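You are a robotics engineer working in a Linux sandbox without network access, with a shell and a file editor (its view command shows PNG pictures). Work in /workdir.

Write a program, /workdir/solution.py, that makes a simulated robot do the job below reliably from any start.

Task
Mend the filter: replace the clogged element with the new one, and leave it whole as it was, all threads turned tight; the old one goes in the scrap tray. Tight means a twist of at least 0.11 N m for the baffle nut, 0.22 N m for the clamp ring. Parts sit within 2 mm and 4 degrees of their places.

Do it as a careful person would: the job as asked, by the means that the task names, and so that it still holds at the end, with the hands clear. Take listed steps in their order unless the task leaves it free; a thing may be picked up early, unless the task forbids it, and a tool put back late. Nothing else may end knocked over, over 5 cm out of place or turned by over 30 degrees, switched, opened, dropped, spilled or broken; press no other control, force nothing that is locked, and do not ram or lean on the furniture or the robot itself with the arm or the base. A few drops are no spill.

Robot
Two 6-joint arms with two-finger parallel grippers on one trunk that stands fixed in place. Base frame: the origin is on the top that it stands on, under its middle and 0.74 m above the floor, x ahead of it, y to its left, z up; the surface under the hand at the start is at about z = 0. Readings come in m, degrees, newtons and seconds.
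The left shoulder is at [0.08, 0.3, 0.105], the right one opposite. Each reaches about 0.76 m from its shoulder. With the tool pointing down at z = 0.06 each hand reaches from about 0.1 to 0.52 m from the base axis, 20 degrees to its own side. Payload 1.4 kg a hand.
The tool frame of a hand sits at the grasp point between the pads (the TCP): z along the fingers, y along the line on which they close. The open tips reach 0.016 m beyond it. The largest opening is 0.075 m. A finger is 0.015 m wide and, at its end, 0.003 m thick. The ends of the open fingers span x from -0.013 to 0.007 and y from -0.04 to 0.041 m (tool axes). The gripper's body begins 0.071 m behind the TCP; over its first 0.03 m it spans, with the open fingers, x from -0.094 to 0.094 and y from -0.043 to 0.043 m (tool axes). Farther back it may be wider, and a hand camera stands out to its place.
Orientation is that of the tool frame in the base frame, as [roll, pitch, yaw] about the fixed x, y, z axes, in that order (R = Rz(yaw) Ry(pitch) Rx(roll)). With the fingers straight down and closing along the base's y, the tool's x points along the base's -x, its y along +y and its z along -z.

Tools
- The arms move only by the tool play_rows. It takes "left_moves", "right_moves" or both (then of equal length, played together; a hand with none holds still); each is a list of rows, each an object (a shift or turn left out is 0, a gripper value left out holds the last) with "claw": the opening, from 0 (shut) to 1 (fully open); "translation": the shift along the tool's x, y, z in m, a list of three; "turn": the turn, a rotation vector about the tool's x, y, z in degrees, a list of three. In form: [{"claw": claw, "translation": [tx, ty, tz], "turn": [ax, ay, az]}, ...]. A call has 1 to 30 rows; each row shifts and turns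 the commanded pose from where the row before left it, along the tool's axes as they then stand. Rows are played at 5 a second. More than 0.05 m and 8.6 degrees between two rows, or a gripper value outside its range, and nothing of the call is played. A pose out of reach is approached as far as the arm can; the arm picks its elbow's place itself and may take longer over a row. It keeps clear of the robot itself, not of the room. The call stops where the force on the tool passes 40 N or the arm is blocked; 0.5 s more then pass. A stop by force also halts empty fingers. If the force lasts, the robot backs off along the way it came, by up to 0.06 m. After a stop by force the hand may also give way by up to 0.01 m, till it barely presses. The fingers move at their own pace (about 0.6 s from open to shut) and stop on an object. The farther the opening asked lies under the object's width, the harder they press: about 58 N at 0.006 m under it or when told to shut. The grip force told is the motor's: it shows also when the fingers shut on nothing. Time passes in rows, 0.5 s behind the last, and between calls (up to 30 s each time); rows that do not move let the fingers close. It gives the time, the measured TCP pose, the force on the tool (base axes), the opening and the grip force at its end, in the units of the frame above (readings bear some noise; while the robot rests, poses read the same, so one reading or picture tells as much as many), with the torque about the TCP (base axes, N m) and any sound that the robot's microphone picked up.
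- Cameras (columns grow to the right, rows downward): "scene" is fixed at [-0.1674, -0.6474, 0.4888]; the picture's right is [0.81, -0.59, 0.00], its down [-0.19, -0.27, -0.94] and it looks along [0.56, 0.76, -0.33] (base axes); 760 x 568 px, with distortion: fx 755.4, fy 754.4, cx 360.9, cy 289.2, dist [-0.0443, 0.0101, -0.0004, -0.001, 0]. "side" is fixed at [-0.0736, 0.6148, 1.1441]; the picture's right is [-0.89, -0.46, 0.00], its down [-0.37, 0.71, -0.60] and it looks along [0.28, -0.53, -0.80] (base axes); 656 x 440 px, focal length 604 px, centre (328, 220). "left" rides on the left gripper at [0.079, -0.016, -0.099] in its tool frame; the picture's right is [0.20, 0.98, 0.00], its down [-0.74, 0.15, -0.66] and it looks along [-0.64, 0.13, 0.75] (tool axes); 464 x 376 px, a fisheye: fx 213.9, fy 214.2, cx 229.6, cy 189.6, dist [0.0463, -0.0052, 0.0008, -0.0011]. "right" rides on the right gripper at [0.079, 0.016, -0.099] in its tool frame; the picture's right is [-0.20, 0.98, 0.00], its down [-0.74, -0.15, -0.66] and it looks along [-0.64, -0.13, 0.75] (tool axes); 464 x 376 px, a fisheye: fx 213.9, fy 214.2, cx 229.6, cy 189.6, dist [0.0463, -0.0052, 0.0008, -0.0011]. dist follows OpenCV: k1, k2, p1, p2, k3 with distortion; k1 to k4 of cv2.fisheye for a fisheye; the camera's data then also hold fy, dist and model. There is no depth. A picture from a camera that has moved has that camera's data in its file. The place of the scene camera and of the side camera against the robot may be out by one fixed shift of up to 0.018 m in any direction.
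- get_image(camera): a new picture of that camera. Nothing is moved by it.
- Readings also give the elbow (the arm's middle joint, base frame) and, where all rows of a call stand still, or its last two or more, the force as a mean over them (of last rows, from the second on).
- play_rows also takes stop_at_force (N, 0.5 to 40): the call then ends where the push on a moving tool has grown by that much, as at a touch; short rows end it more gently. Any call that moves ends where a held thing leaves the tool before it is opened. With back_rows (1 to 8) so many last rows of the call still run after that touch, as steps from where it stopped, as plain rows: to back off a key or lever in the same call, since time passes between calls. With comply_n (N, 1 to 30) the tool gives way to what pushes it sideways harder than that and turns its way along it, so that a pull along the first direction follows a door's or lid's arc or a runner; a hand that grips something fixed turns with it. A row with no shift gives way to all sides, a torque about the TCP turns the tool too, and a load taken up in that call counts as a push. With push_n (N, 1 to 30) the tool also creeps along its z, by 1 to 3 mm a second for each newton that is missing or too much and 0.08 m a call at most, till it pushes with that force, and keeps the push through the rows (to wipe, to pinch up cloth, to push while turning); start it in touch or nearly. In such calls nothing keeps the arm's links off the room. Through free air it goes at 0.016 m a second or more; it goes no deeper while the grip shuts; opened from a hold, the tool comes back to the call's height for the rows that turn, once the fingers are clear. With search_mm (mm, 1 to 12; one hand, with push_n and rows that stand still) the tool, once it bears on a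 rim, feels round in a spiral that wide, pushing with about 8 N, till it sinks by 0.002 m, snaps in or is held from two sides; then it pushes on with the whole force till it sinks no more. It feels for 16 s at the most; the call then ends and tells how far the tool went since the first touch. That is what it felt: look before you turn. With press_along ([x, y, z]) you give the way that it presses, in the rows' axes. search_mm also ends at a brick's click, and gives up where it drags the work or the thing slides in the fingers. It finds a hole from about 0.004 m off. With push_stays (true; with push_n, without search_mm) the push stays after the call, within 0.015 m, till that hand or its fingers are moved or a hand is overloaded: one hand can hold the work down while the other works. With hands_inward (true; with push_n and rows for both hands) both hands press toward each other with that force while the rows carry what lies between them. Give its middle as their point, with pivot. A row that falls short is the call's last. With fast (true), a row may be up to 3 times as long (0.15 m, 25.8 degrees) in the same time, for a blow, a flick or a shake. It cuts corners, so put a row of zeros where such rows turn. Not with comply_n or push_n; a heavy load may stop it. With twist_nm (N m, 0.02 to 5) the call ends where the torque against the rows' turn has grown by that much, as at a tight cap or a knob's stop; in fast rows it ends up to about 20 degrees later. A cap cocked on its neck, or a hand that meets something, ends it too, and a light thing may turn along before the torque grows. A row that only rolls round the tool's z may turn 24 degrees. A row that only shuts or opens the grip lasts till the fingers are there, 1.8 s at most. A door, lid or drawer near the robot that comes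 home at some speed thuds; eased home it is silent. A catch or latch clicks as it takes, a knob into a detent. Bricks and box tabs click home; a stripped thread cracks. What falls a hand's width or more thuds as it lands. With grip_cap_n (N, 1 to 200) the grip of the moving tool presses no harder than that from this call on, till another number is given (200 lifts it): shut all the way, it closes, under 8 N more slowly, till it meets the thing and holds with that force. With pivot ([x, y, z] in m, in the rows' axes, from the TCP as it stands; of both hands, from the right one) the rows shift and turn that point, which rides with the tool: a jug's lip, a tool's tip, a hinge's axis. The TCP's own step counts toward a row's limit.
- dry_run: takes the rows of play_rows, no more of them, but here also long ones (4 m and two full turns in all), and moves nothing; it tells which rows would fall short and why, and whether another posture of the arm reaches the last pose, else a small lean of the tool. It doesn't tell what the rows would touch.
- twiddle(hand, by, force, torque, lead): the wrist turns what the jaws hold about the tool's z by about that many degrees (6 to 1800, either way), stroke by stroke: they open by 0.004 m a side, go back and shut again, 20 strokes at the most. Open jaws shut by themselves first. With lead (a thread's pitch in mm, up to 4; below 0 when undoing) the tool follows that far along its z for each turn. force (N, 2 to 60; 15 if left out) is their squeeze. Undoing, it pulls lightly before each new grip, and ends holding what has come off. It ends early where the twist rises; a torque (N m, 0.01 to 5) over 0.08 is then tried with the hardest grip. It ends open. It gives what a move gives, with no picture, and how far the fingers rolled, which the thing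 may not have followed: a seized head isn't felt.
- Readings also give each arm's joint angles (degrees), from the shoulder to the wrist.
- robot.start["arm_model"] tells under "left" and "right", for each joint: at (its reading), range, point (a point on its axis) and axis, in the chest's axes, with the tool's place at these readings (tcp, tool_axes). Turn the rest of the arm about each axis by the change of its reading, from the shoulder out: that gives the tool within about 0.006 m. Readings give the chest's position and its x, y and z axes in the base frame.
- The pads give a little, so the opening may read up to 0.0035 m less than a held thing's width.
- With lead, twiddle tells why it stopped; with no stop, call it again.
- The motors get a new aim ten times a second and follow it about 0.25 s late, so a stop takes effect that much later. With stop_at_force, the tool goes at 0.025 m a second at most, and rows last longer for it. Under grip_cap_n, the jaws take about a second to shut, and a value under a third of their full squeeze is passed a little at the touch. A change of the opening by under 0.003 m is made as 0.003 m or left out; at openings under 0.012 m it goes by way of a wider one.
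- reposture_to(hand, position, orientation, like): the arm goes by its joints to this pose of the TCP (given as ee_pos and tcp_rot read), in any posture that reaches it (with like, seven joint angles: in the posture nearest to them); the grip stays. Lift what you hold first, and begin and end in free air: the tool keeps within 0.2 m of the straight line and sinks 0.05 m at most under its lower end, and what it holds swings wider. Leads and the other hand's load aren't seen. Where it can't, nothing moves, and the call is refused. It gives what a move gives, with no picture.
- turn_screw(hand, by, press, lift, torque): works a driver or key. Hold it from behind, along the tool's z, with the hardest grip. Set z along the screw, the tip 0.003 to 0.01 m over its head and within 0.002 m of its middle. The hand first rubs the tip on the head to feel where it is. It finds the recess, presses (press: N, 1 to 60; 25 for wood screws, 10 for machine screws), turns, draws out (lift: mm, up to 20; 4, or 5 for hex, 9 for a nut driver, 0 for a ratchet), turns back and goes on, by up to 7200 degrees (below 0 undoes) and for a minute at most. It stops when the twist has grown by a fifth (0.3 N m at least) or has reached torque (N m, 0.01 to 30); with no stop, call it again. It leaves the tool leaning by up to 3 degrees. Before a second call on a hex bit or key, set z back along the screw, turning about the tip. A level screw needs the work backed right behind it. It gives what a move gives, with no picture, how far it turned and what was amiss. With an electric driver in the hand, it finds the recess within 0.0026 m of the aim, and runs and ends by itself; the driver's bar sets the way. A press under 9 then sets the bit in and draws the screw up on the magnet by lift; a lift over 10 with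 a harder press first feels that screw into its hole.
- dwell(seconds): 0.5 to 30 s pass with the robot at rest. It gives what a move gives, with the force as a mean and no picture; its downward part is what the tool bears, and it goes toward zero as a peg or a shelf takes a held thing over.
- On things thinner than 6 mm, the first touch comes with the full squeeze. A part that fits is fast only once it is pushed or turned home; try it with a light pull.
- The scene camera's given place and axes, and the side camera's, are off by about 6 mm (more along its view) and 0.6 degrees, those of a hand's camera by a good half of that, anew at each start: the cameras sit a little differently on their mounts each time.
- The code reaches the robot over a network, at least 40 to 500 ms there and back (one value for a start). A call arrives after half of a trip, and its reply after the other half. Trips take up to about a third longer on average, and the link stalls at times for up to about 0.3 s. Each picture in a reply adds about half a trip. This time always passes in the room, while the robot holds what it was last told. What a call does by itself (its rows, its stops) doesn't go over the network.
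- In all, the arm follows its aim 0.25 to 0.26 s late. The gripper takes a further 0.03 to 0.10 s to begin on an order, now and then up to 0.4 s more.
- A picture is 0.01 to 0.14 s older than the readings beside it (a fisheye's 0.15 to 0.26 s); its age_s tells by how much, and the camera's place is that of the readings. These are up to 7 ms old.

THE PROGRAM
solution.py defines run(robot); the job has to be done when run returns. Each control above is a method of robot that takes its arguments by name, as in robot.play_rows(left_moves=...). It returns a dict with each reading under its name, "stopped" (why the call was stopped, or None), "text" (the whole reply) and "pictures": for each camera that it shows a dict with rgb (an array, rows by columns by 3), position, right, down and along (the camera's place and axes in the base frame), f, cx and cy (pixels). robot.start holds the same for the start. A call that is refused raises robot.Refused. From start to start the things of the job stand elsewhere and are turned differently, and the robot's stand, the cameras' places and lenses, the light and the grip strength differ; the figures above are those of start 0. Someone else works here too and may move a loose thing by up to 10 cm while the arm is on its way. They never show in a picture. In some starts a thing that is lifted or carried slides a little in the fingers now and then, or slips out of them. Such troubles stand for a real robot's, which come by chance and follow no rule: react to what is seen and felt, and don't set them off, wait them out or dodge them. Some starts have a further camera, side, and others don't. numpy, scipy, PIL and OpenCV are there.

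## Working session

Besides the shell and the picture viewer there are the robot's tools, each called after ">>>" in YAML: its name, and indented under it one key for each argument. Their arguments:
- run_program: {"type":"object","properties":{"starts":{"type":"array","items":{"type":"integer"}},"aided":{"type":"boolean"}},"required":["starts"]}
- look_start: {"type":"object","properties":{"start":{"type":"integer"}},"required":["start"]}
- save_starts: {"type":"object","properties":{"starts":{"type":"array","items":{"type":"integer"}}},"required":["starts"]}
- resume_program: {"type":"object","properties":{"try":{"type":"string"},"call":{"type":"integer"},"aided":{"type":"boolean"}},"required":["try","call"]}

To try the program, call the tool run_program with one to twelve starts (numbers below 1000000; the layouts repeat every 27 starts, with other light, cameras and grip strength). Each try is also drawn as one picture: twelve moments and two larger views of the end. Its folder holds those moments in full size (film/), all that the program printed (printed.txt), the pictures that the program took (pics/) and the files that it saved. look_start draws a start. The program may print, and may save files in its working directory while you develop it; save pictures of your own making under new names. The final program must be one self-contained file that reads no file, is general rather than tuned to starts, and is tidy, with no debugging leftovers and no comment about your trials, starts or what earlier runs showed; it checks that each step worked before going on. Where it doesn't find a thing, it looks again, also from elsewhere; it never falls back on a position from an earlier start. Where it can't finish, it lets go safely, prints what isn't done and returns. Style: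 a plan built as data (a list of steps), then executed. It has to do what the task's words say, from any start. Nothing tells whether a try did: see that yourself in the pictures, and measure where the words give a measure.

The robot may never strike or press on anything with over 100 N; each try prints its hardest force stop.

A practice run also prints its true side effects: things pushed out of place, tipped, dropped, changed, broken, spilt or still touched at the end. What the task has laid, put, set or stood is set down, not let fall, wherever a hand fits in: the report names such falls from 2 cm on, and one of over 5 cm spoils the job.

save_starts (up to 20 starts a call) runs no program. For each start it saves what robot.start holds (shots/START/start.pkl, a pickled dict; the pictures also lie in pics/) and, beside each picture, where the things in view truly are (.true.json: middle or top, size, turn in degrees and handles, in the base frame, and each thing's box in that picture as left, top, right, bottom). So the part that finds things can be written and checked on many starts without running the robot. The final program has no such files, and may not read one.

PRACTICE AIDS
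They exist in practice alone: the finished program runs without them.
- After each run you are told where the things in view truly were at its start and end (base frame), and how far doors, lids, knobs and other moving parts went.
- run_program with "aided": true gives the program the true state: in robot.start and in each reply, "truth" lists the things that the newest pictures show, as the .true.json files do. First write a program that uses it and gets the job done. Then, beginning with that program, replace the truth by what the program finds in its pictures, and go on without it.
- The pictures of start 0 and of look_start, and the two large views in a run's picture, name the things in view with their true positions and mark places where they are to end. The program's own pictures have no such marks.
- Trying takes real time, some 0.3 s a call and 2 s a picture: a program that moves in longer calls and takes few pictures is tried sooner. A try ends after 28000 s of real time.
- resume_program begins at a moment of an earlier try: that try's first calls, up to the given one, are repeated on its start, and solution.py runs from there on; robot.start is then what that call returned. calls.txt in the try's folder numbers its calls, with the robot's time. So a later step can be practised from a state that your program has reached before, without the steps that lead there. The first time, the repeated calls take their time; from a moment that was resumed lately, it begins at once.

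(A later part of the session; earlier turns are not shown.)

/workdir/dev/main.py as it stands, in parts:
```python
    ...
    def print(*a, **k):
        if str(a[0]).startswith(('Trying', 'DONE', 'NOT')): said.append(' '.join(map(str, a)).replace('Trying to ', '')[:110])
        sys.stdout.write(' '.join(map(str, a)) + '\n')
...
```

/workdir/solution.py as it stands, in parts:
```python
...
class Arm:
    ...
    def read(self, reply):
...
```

>>> run_program:
  starts: [112,113,114,115,116,117,118,119,120,121,122,123]

```text
start 112: the program ran to its end; ended at 1664 s after 806 calls; force stops 0; side effects: none; picture: runs/038_start112/film.png
truly, at the start (base frame, m): new element middle [0.375, 0.122, 0.018], turned 174.0 degrees; filter bowl middle [0.26, 0.05, 0.098], turned -90.0 degrees; baffle nut middle [0.26, 0.05, 0.098], turned -90.0 degrees; clamp ring middle [0.26, 0.05, 0.057], turned -90.0 degrees; clogged element middle [0.26, 0.05, 0.072], turned -90.0 degrees; scrap top [0.311, 0.309, 0.004], turned -101.0 degrees; scrap tray middle [0.311, 0.309, 0.015], turned -101.0 degrees; filter leaflet middle [0.589, 0.05, 0.234], turned -90.0 degrees
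truly, at the end (base frame, m): new element middle [0.261, 0.05, 0.072], turned 118.0 degrees; filter bowl middle [0.26, 0.05, 0.098], turned -105.0 degrees; baffle nut middle [0.26, 0.05, 0.098], turned -70.0 degrees; clamp ring middle [0.26, 0.05, 0.057], turned -76.0 degrees; clogged element middle [0.31, 0.306, 0.022], turned -37.0 degrees; scrap top [0.311, 0.309, 0.004], turned -101.0 degrees; scrap tray middle [0.311, 0.309, 0.015], turned -101.0 degrees
Trying to put the bowl back: the bowl slipped out of the fingers.
Trying to put the bowl back: the left arm was held up (out of reach).
Trying to put the bowl back: the left arm was held up (out of reach).
The filter is mended.

start 113: the program ran to its end; ended at 1134 s after 573 calls; force stops 0; side effects: none; picture: runs/038_start113/film.png
truly, at the start (base frame, m): new element middle [0.302, -0.174, 0.018], turned -22.0 degrees; filter bowl middle [0.26, -0.05, 0.098], turned -90.0 degrees; baffle nut middle [0.26, -0.05, 0.098], turned -90.0 degrees; clamp ring middle [0.26, -0.05, 0.057], turned -90.0 degrees; clogged element middle [0.26, -0.05, 0.072], turned -90.0 degrees; scrap top [0.245, 0.244, 0.004], turned -74.0 degrees; scrap tray middle [0.245, 0.244, 0.015], turned -74.0 degrees; filter leaflet middle [0.589, -0.05, 0.234], turned -90.0 degrees
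truly, at the end (base frame, m): new element middle [0.26, -0.051, 0.072], turned 3.0 degrees; filter bowl middle [0.26, -0.049, 0.098], turned -70.0 degrees; baffle nut middle [0.26, -0.05, 0.098], turned -4.0 degrees; clamp ring middle [0.26, -0.05, 0.057], turned -50.0 degrees; clogged element middle [0.242, 0.245, 0.022], turned -46.0 degrees; scrap top [0.245, 0.244, 0.004], turned -74.0 degrees; scrap tray middle [0.245, 0.244, 0.015], turned -74.0 degrees
The filter is mended.

start 114: the program ran to its end; ended at 1103 s after 550 calls; force stops 0; side effects: none; picture: runs/038_start114/film.png
truly, at the start (base frame, m): new element middle [0.329, -0.084, 0.018], turned 112.0 degrees; filter bowl middle [0.21, -0.05, 0.098], turned -90.0 degrees; baffle nut middle [0.21, -0.05, 0.098], turned -90.0 degrees; clamp ring middle [0.21, -0.05, 0.057], turned -90.0 degrees; clogged element middle [0.21, -0.05, 0.072], turned -90.0 degrees; scrap top [0.198, 0.204, 0.004], turned -108.0 degrees; filter leaflet middle [0.546, -0.048, 0.234], turned -89.0 degrees; scrap tray middle [0.198, 0.204, 0.015], turned -108.0 degrees
truly, at the end (base frame, m): new element middle [0.21, -0.051, 0.072], turned 81.0 degrees; filter bowl middle [0.21, -0.05, 0.098], turned -83.0 degrees; baffle nut middle [0.21, -0.05, 0.098], turned -70.0 degrees; clamp ring middle [0.21, -0.05, 0.057], turned -72.0 degrees; clogged element middle [0.195, 0.201, 0.022], turned -28.0 degrees; scrap top [0.198, 0.204, 0.004], turned -108.0 degrees; scrap tray middle [0.198, 0.204, 0.015], turned -108.0 degrees
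The filter is mended.

start 115: the program ran to its end; ended at 1349 s after 547 calls; force stops 0; side effects: none; picture: runs/038_start115/film.png
truly, at the start (base frame, m): new element middle [0.393, 0.047, 0.018], turned -101.0 degrees; filter bowl middle [0.26, 0.1, 0.098], turned -90.0 degrees; baffle nut middle [0.26, 0.1, 0.098], turned -90.0 degrees; clamp ring middle [0.26, 0.1, 0.057], turned -90.0 degrees; clogged element middle [0.26, 0.1, 0.072], turned -90.0 degrees; scrap top [0.265, 0.334, 0.004], turned -76.0 degrees; scrap tray middle [0.265, 0.334, 0.015], turned -76.0 degrees; filter leaflet middle [0.582, 0.102, 0.234], turned -89.0 degrees
truly, at the end (base frame, m): new element middle [0.259, 0.1, 0.072], turned 121.0 degrees; filter bowl middle [0.259, 0.1, 0.098], turned -86.0 degrees; baffle nut middle [0.26, 0.1, 0.098], turned -49.0 degrees; clamp ring middle [0.26, 0.1, 0.057], turned -61.0 degrees; clogged element middle [0.263, 0.334, 0.022], turned -36.0 degrees; scrap top [0.265, 0.335, 0.004], turned -76.0 degrees; scrap tray middle [0.265, 0.335, 0.015], turned -76.0 degrees
The filter is mended.

start 116: the program ran to its end; ended at 1274 s after 565 calls; force stops 0; side effects: none; picture: runs/038_start116/film.png
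truly, at the start (base frame, m): new element middle [0.283, -0.056, 0.018], turned -105.0 degrees; filter bowl middle [0.21, -0.05, 0.098], turned -90.0 degrees; baffle nut middle [0.21, -0.05, 0.098], turned -90.0 degrees; clamp ring middle [0.21, -0.05, 0.057], turned -90.0 degrees; clogged element middle [0.21, -0.05, 0.072], turned -90.0 degrees; filter leaflet middle [0.544, -0.043, 0.234], turned -90.0 degrees; scrap tray middle [0.17, 0.135, 0.015], turned -81.0 degrees
truly, at the end (base frame, m): new element middle [0.21, -0.05, 0.072], turned -63.0 degrees; filter bowl middle [0.21, -0.05, 0.098], turned -85.0 degrees; baffle nut middle [0.21, -0.05, 0.098], turned -70.0 degrees; clamp ring middle [0.21, -0.05, 0.057], turned -76.0 degrees; clogged element middle [0.171, 0.135, 0.022], turned -50.0 degrees; scrap top [0.17, 0.135, 0.004], turned -81.0 degrees; scrap tray middle [0.17, 0.135, 0.015], turned -81.0 degrees
The filter is mended.

start 117: the program ran to its end; ended at 1311 s after 547 calls; force stops 0; side effects: none; picture: runs/038_start117/film.png
truly, at the start (base frame, m): new element middle [0.272, 0.036, 0.018], turned -165.0 degrees; filter bowl middle [0.16, 0.1, 0.098], turned -90.0 degrees; baffle nut middle [0.16, 0.1, 0.098], turned -90.0 degrees; clamp ring middle [0.16, 0.1, 0.057], turned -90.0 degrees; clogged element middle [0.16, 0.1, 0.072], turned -90.0 degrees; scrap top [0.264, 0.36, 0.004], turned -108.0 degrees; scrap tray middle [0.264, 0.36, 0.015], turned -108.0 degrees; filter leaflet middle [0.485, 0.1, 0.234], turned -90.0 degrees
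truly, at the end (base frame, m): new element middle [0.16, 0.1, 0.072], turned 113.0 degrees; filter bowl middle [0.16, 0.1, 0.098], turned -111.0 degrees; baffle nut middle [0.16, 0.1, 0.098], turned -60.0 degrees; clamp ring middle [0.16, 0.1, 0.057], turned -98.0 degrees; clogged element middle [0.263, 0.357, 0.022], turned -9.0 degrees; scrap top [0.264, 0.36, 0.004], turned -108.0 degrees; scrap tray middle [0.264, 0.36, 0.015], turned -108.0 degrees; filter leaflet middle [0.485, 0.1, 0.234], turned -90.0 degrees
The filter is mended.

start 118: the program ran to its end; ended at 1362 s after 591 calls; force stops 0; side effects: none; picture: runs/038_start118/film.png
truly, at the start (base frame, m): new element middle [0.306, -0.029, 0.018], turned 174.0 degrees; filter bowl middle [0.21, 0.0, 0.098], turned -90.0 degrees; baffle nut middle [0.21, 0.0, 0.098], turned -90.0 degrees; clamp ring middle [0.21, 0.0, 0.057], turned -90.0 degrees; clogged element middle [0.21, 0.0, 0.072], turned -90.0 degrees; scrap top [0.316, 0.154, 0.004], turned -70.0 degrees; scrap tray middle [0.316, 0.154, 0.015], turned -70.0 degrees; filter leaflet middle [0.539, 0.0, 0.234], turned -90.0 degrees
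truly, at the end (base frame, m): new element middle [0.21, 0.0, 0.072], turned -166.0 degrees; filter bowl middle [0.21, 0.0, 0.098], turned -84.0 degrees; baffle nut middle [0.21, 0.0, 0.098], turned -64.0 degrees; clamp ring middle [0.21, 0.0, 0.057], turned -60.0 degrees; clogged element middle [0.307, 0.161, 0.022], turned -55.0 degrees; scrap top [0.316, 0.154, 0.004], turned -70.0 degrees; scrap tray middle [0.316, 0.154, 0.015], turned -70.0 degrees
The filter is mended.

start 119: the program ran to its end; ended at 1287 s after 556 calls; force stops 0; side effects: none; picture: runs/038_start119/film.png
truly, at the start (base frame, m): new element middle [0.227, -0.166, 0.018], turned 146.0 degrees; filter bowl middle [0.26, -0.05, 0.098], turned -90.0 degrees; baffle nut middle [0.26, -0.05, 0.098], turned -90.0 degrees; clamp ring middle [0.26, -0.05, 0.057], turned -90.0 degrees; clogged element middle [0.26, -0.05, 0.072], turned -90.0 degrees; scrap top [0.362, 0.213, 0.004], turned -102.0 degrees; scrap tray middle [0.362, 0.213, 0.015], turned -102.0 degrees; filter leaflet middle [0.589, -0.05, 0.234], turned -90.0 degrees
truly, at the end (base frame, m): new element middle [0.26, -0.05, 0.072], turned 127.0 degrees; filter bowl middle [0.26, -0.05, 0.098], turned -99.0 degrees; baffle nut middle [0.26, -0.05, 0.098], turned 2.0 degrees; clamp ring middle [0.26, -0.05, 0.057], turned -77.0 degrees; clogged element middle [0.362, 0.213, 0.022], turned -45.0 degrees; scrap top [0.362, 0.213, 0.004], turned -102.0 degrees; scrap tray middle [0.362, 0.213, 0.015], turned -102.0 degrees
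The filter is mended.

start 120: the program ran to its end; ended at 1225 s after 587 calls; force stops 0; side effects: none; picture: runs/038_start120/film.png
truly, at the start (base frame, m): new element middle [0.228, -0.22, 0.018], turned -16.0 degrees; filter bowl middle [0.26, -0.1, 0.098], turned -90.0 degrees; baffle nut middle [0.26, -0.1, 0.098], turned -90.0 degrees; clamp ring middle [0.26, -0.1, 0.057], turned -90.0 degrees; clogged element middle [0.26, -0.1, 0.072], turned -90.0 degrees; scrap top [0.187, 0.15, 0.004], turned -63.0 degrees; filter leaflet middle [0.589, -0.1, 0.234], turned -90.0 degrees; scrap tray middle [0.187, 0.15, 0.015], turned -63.0 degrees
truly, at the end (base frame, m): new element middle [0.26, -0.101, 0.072], turned 11.0 degrees; filter bowl middle [0.261, -0.1, 0.098], turned -90.0 degrees; baffle nut middle [0.26, -0.1, 0.098], turned -59.0 degrees; clamp ring middle [0.26, -0.1, 0.057], turned -72.0 degrees; clogged element middle [0.189, 0.15, 0.022], turned -47.0 degrees; scrap top [0.187, 0.15, 0.004], turned -63.0 degrees; scrap tray middle [0.187, 0.15, 0.015], turned -63.0 degrees
The filter is mended.

start 121: the program ran to its end; ended at 1158 s after 584 calls; force stops 0; side effects: none; picture: runs/038_start121/film.png
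truly, at the start (base frame, m): new element middle [0.052, -0.063, 0.018], turned -100.0 degrees; filter bowl middle [0.16, 0.0, 0.098], turned -90.0 degrees; baffle nut middle [0.16, 0.0, 0.098], turned -90.0 degrees; clamp ring middle [0.16, 0.0, 0.057], turned -90.0 degrees; clogged element middle [0.16, 0.0, 0.072], turned -90.0 degrees; scrap top [0.26, 0.214, 0.004], turned -94.0 degrees; scrap tray middle [0.26, 0.214, 0.015], turned -94.0 degrees; filter leaflet middle [0.489, 0.0, 0.234], turned -90.0 degrees
truly, at the end (base frame, m): new element middle [0.16, 0.0, 0.072], turned -170.0 degrees; filter bowl middle [0.161, 0.001, 0.098], turned -93.0 degrees; baffle nut middle [0.16, 0.0, 0.098], turned -55.0 degrees; clamp ring middle [0.16, 0.0, 0.057], turned -56.0 degrees; clogged element middle [0.257, 0.214, 0.022], turned -43.0 degrees; scrap top [0.26, 0.214, 0.004], turned -94.0 degrees; scrap tray middle [0.26, 0.214, 0.015], turned -94.0 degrees
Trying to take the hands clear: the right arm fell short of its aim.
The filter is mended.

start 122: the program ran to its end; ended at 1306 s after 571 calls; force stops 0; side effects: none; picture: runs/038_start122/film.png
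truly, at the start (base frame, m): new element middle [0.259, -0.147, 0.018], turned 137.0 degrees; filter bowl middle [0.16, 0.0, 0.098], turned -90.0 degrees; baffle nut middle [0.16, 0.0, 0.098], turned -90.0 degrees; clamp ring middle [0.16, 0.0, 0.057], turned -90.0 degrees; clogged element middle [0.16, 0.0, 0.072], turned -90.0 degrees; scrap top [0.257, 0.254, 0.004], turned -115.0 degrees; scrap tray middle [0.257, 0.254, 0.015], turned -115.0 degrees; filter leaflet middle [0.481, -0.001, 0.234], turned -91.0 degrees
truly, at the end (base frame, m): new element middle [0.16, 0.0, 0.072], turned -99.0 degrees; filter bowl middle [0.161, 0.0, 0.098], turned -91.0 degrees; baffle nut middle [0.16, 0.0, 0.098], turned -99.0 degrees; clamp ring middle [0.16, 0.0, 0.057], turned -52.0 degrees; clogged element middle [0.258, 0.253, 0.022], turned 1.0 degrees; scrap top [0.257, 0.254, 0.004], turned -115.0 degrees; scrap tray middle [0.257, 0.254, 0.015], turned -115.0 degrees
The filter is mended.

start 123: the program ran to its end; ended at 1428 s after 614 calls; force stops 0; side effects: none; picture: runs/038_start123/film.png
truly, at the start (base frame, m): new element middle [0.172, -0.125, 0.018], turned -122.0 degrees; filter bowl middle [0.26, 0.0, 0.098], turned -90.0 degrees; baffle nut middle [0.26, 0.0, 0.098], turned -90.0 degrees; clamp ring middle [0.26, 0.0, 0.057], turned -90.0 degrees; clogged element middle [0.26, 0.0, 0.072], turned -90.0 degrees; scrap top [0.249, 0.193, 0.004], turned -128.0 degrees; scrap tray middle [0.249, 0.193, 0.015], turned -128.0 degrees; filter leaflet middle [0.589, 0.0, 0.234], turned -90.0 degrees
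truly, at the end (base frame, m): new element middle [0.26, 0.0, 0.072], turned -164.0 degrees; filter bowl middle [0.26, 0.0, 0.098], turned -79.0 degrees; baffle nut middle [0.26, 0.0, 0.098], turned -69.0 degrees; clamp ring middle [0.26, 0.0, 0.057], turned -44.0 degrees; clogged element middle [0.247, 0.195, 0.022], turned -68.0 degrees; scrap top [0.249, 0.193, 0.004], turned -128.0 degrees; scrap tray middle [0.249, 0.193, 0.015], turned -128.0 degrees
Trying to put the clogged element in the scrap tray: the clogged element slipped out of the fingers.
The filter is mended.
```

```bash
cd /workdir && cp solution.py dev/good_038.py; ls runs/038_start121 runs/038_start121/pics | head -20; tail -12 runs/038_start121/calls.txt; cat runs/038_start121/printed.txt
```

```text
runs/038_start121:
calls.txt
film
film.png
pics
printed.txt
solution.py

runs/038_start121/pics:
000_left.json
000_left.png
000_right.json
000_right.png
000_scene.json
000_scene.png
000_side.json
000_side.png
009_right.json
009_right.png
014_right.json
573 1139.5 s play_rows
574 1140.6 s play_rows
575 1142.4 s play_rows
576 1144.0 s play_rows
577 1145.1 s dwell
578 1145.2 s get_image
579 1145.7 s dry_run
580 1152.3 s play_rows
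581 1154.1 s play_rows
582 1154.9 s reposture_to
583 1156.3 s play_rows
584 1157.7 s play_rows
Trying to take the hands clear: the right arm fell short of its aim.
The filter is mended.
```

View /workdir/runs/038_start112/film.png

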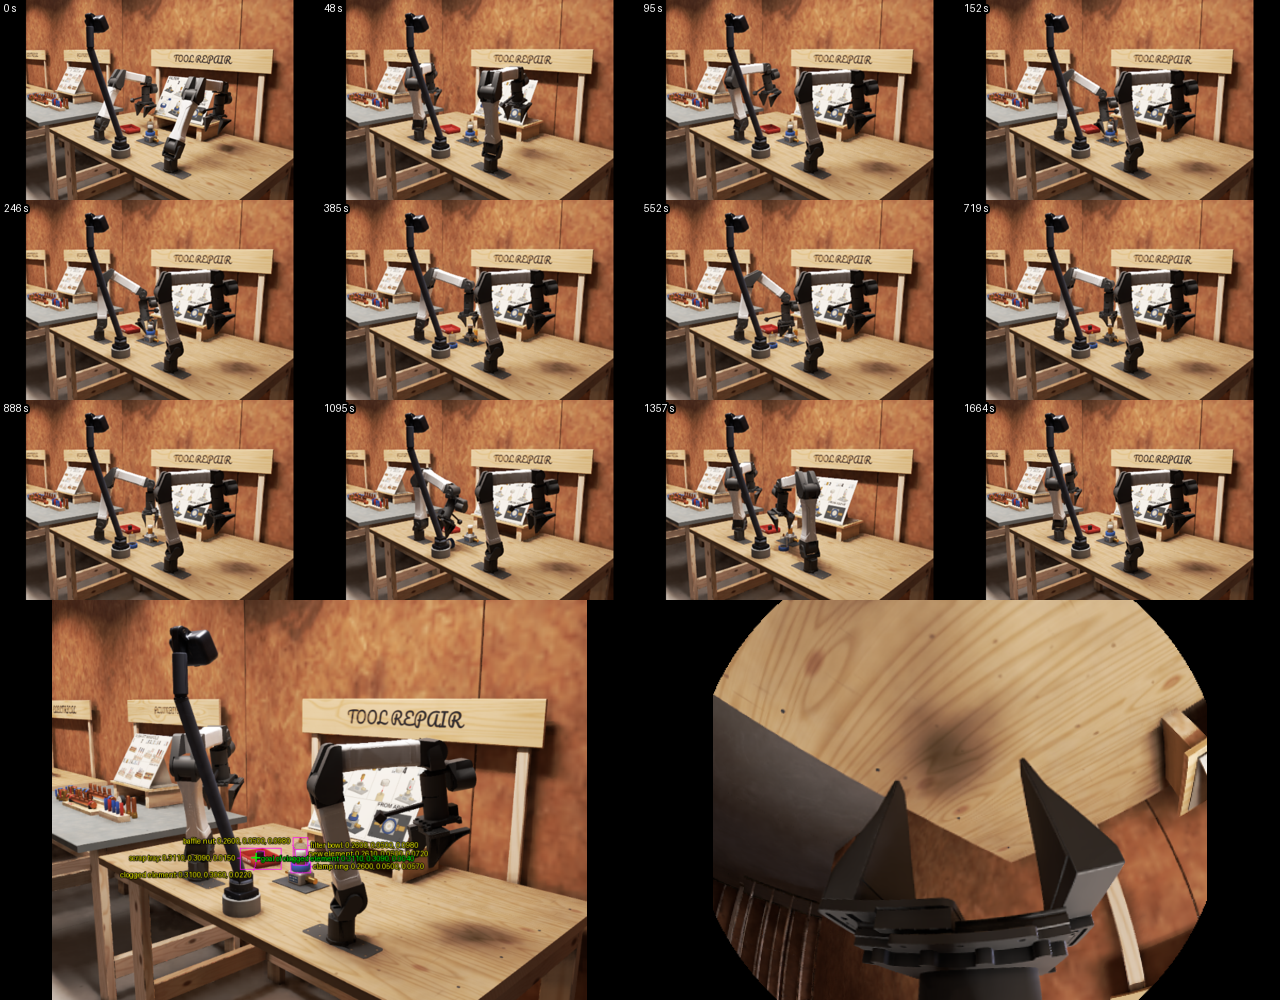

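View /workdir/runs/038_start121/film.png

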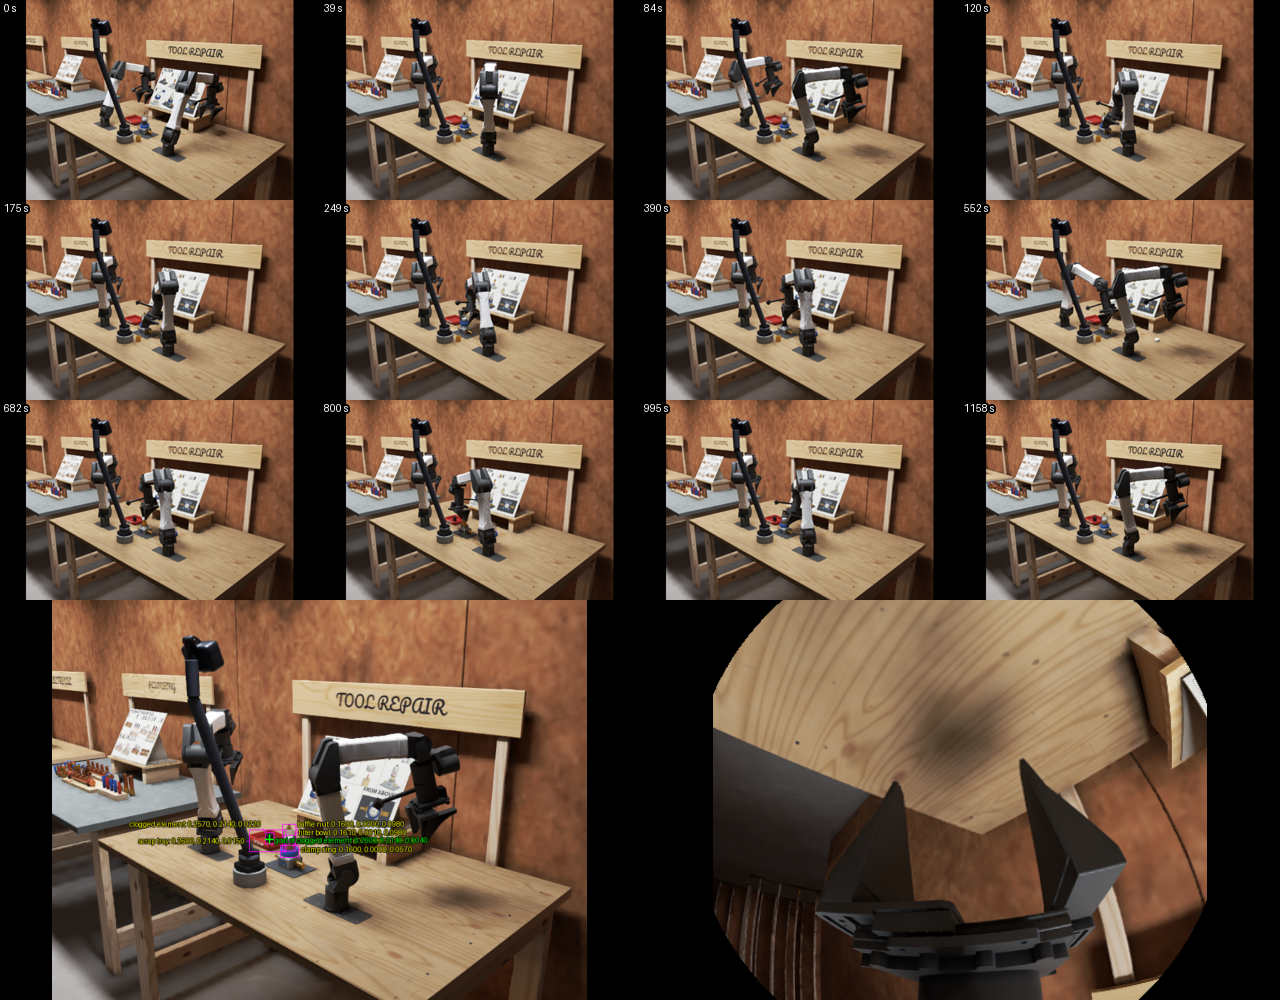

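```bash
cd /workdir && cat > dev/lint.py <<'E'
import ast,re,sys,collections
src=open('/workdir/solution.py').read(); t=ast.parse(src)
uses=collections.Counter()
for n in ast.walk(t):
    if isinstance(n,ast.Name) and isinstance(n.ctx,ast.Load): uses[n.id]+=1
    if isinstance(n,ast.Attribute) and isinstance(n.ctx,ast.Load): uses[n.attr]+=1
defs=set()
for n in ast.walk(t):
    if isinstance(n,(ast.FunctionDef,ast.ClassDef)): defs.add(n.name)
    if isinstance(n,ast.Attribute) and isinstance(n.ctx,ast.Store): defs.add(n.attr)
    if isinstance(n,ast.Name) and isinstance(n.ctx,ast.Store): defs.add(n.id)
    if isinstance(n,ast.alias): defs.add((n.asname or n.name).split('.')[0])
print('unused',sorted(d for d in defs if not uses[d] and not d.startswith('_')))
for f in ast.walk(t):
    if isinstance(f,ast.FunctionDef):
        names={n.id for n in ast.walk(f) if isinstance(n,ast.Name) and isinstance(n.ctx,ast.Load)}
        un=[a.arg for a in f.args.args if a.arg not in names and a.arg!='self']+[n.id for n in ast.walk(f) if isinstance(n,ast.Name) and isinstance(n.ctx,ast.Store) and n.id not in names and n.id!='_']
        if un: print('local',f.name,un)
import builtins
known=defs|set(dir(builtins))|{a.arg for n in ast.walk(t) if isinstance(n,ast.arguments) for a in n.args+n.kwonlyargs+[x for x in (n.vararg,n.kwarg) if x]}|{n.name for n in ast.walk(t) if isinstance(n,ast.ExceptHandler)}
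print('undefined',sorted({n.id for n in ast.walk(t) if isinstance(n,ast.Name) and n.id not in known}))
print('long',[i+1 for i,l in enumerate(src.split('\n')) if len(l)>120])
E
python3 dev/lint.py; cat dev/ed.py
```

```text
unused ['least_squares']
undefined []
long [113, 230, 327, 386, 441, 447, 451, 495, 542, 549, 571, 595, 601, 616, 705, 891, 915, 1007, 1048, 1135, 1154, 1159, 1162, 1186, 1204, 1214, 1293, 1308, 1425, 1461, 1480, 1481, 1484, 1490, 1496, 1510, 1512, 1547, 1590, 1629, 1640, 1662, 1717]
import sys
def sub(path, *pairs):
    s = open('/workdir/' + path).read()
    for a, b in zip(pairs[::2], pairs[1::2]):
        if s.count(a) != 1: print('!! %d matches in %s: %s' % (s.count(a), path, a[:70])); continue
        s = s.replace(a, b)
    open('/workdir/' + path, 'w').write(s)
def cut(path, start, end, new):
    s = open('/workdir/' + path).read()
    a = s.index(start); b = s.index(end, a) if end else len(s)
    open('/workdir/' + path, 'w').write(s[:a] + new + s[b:])
```

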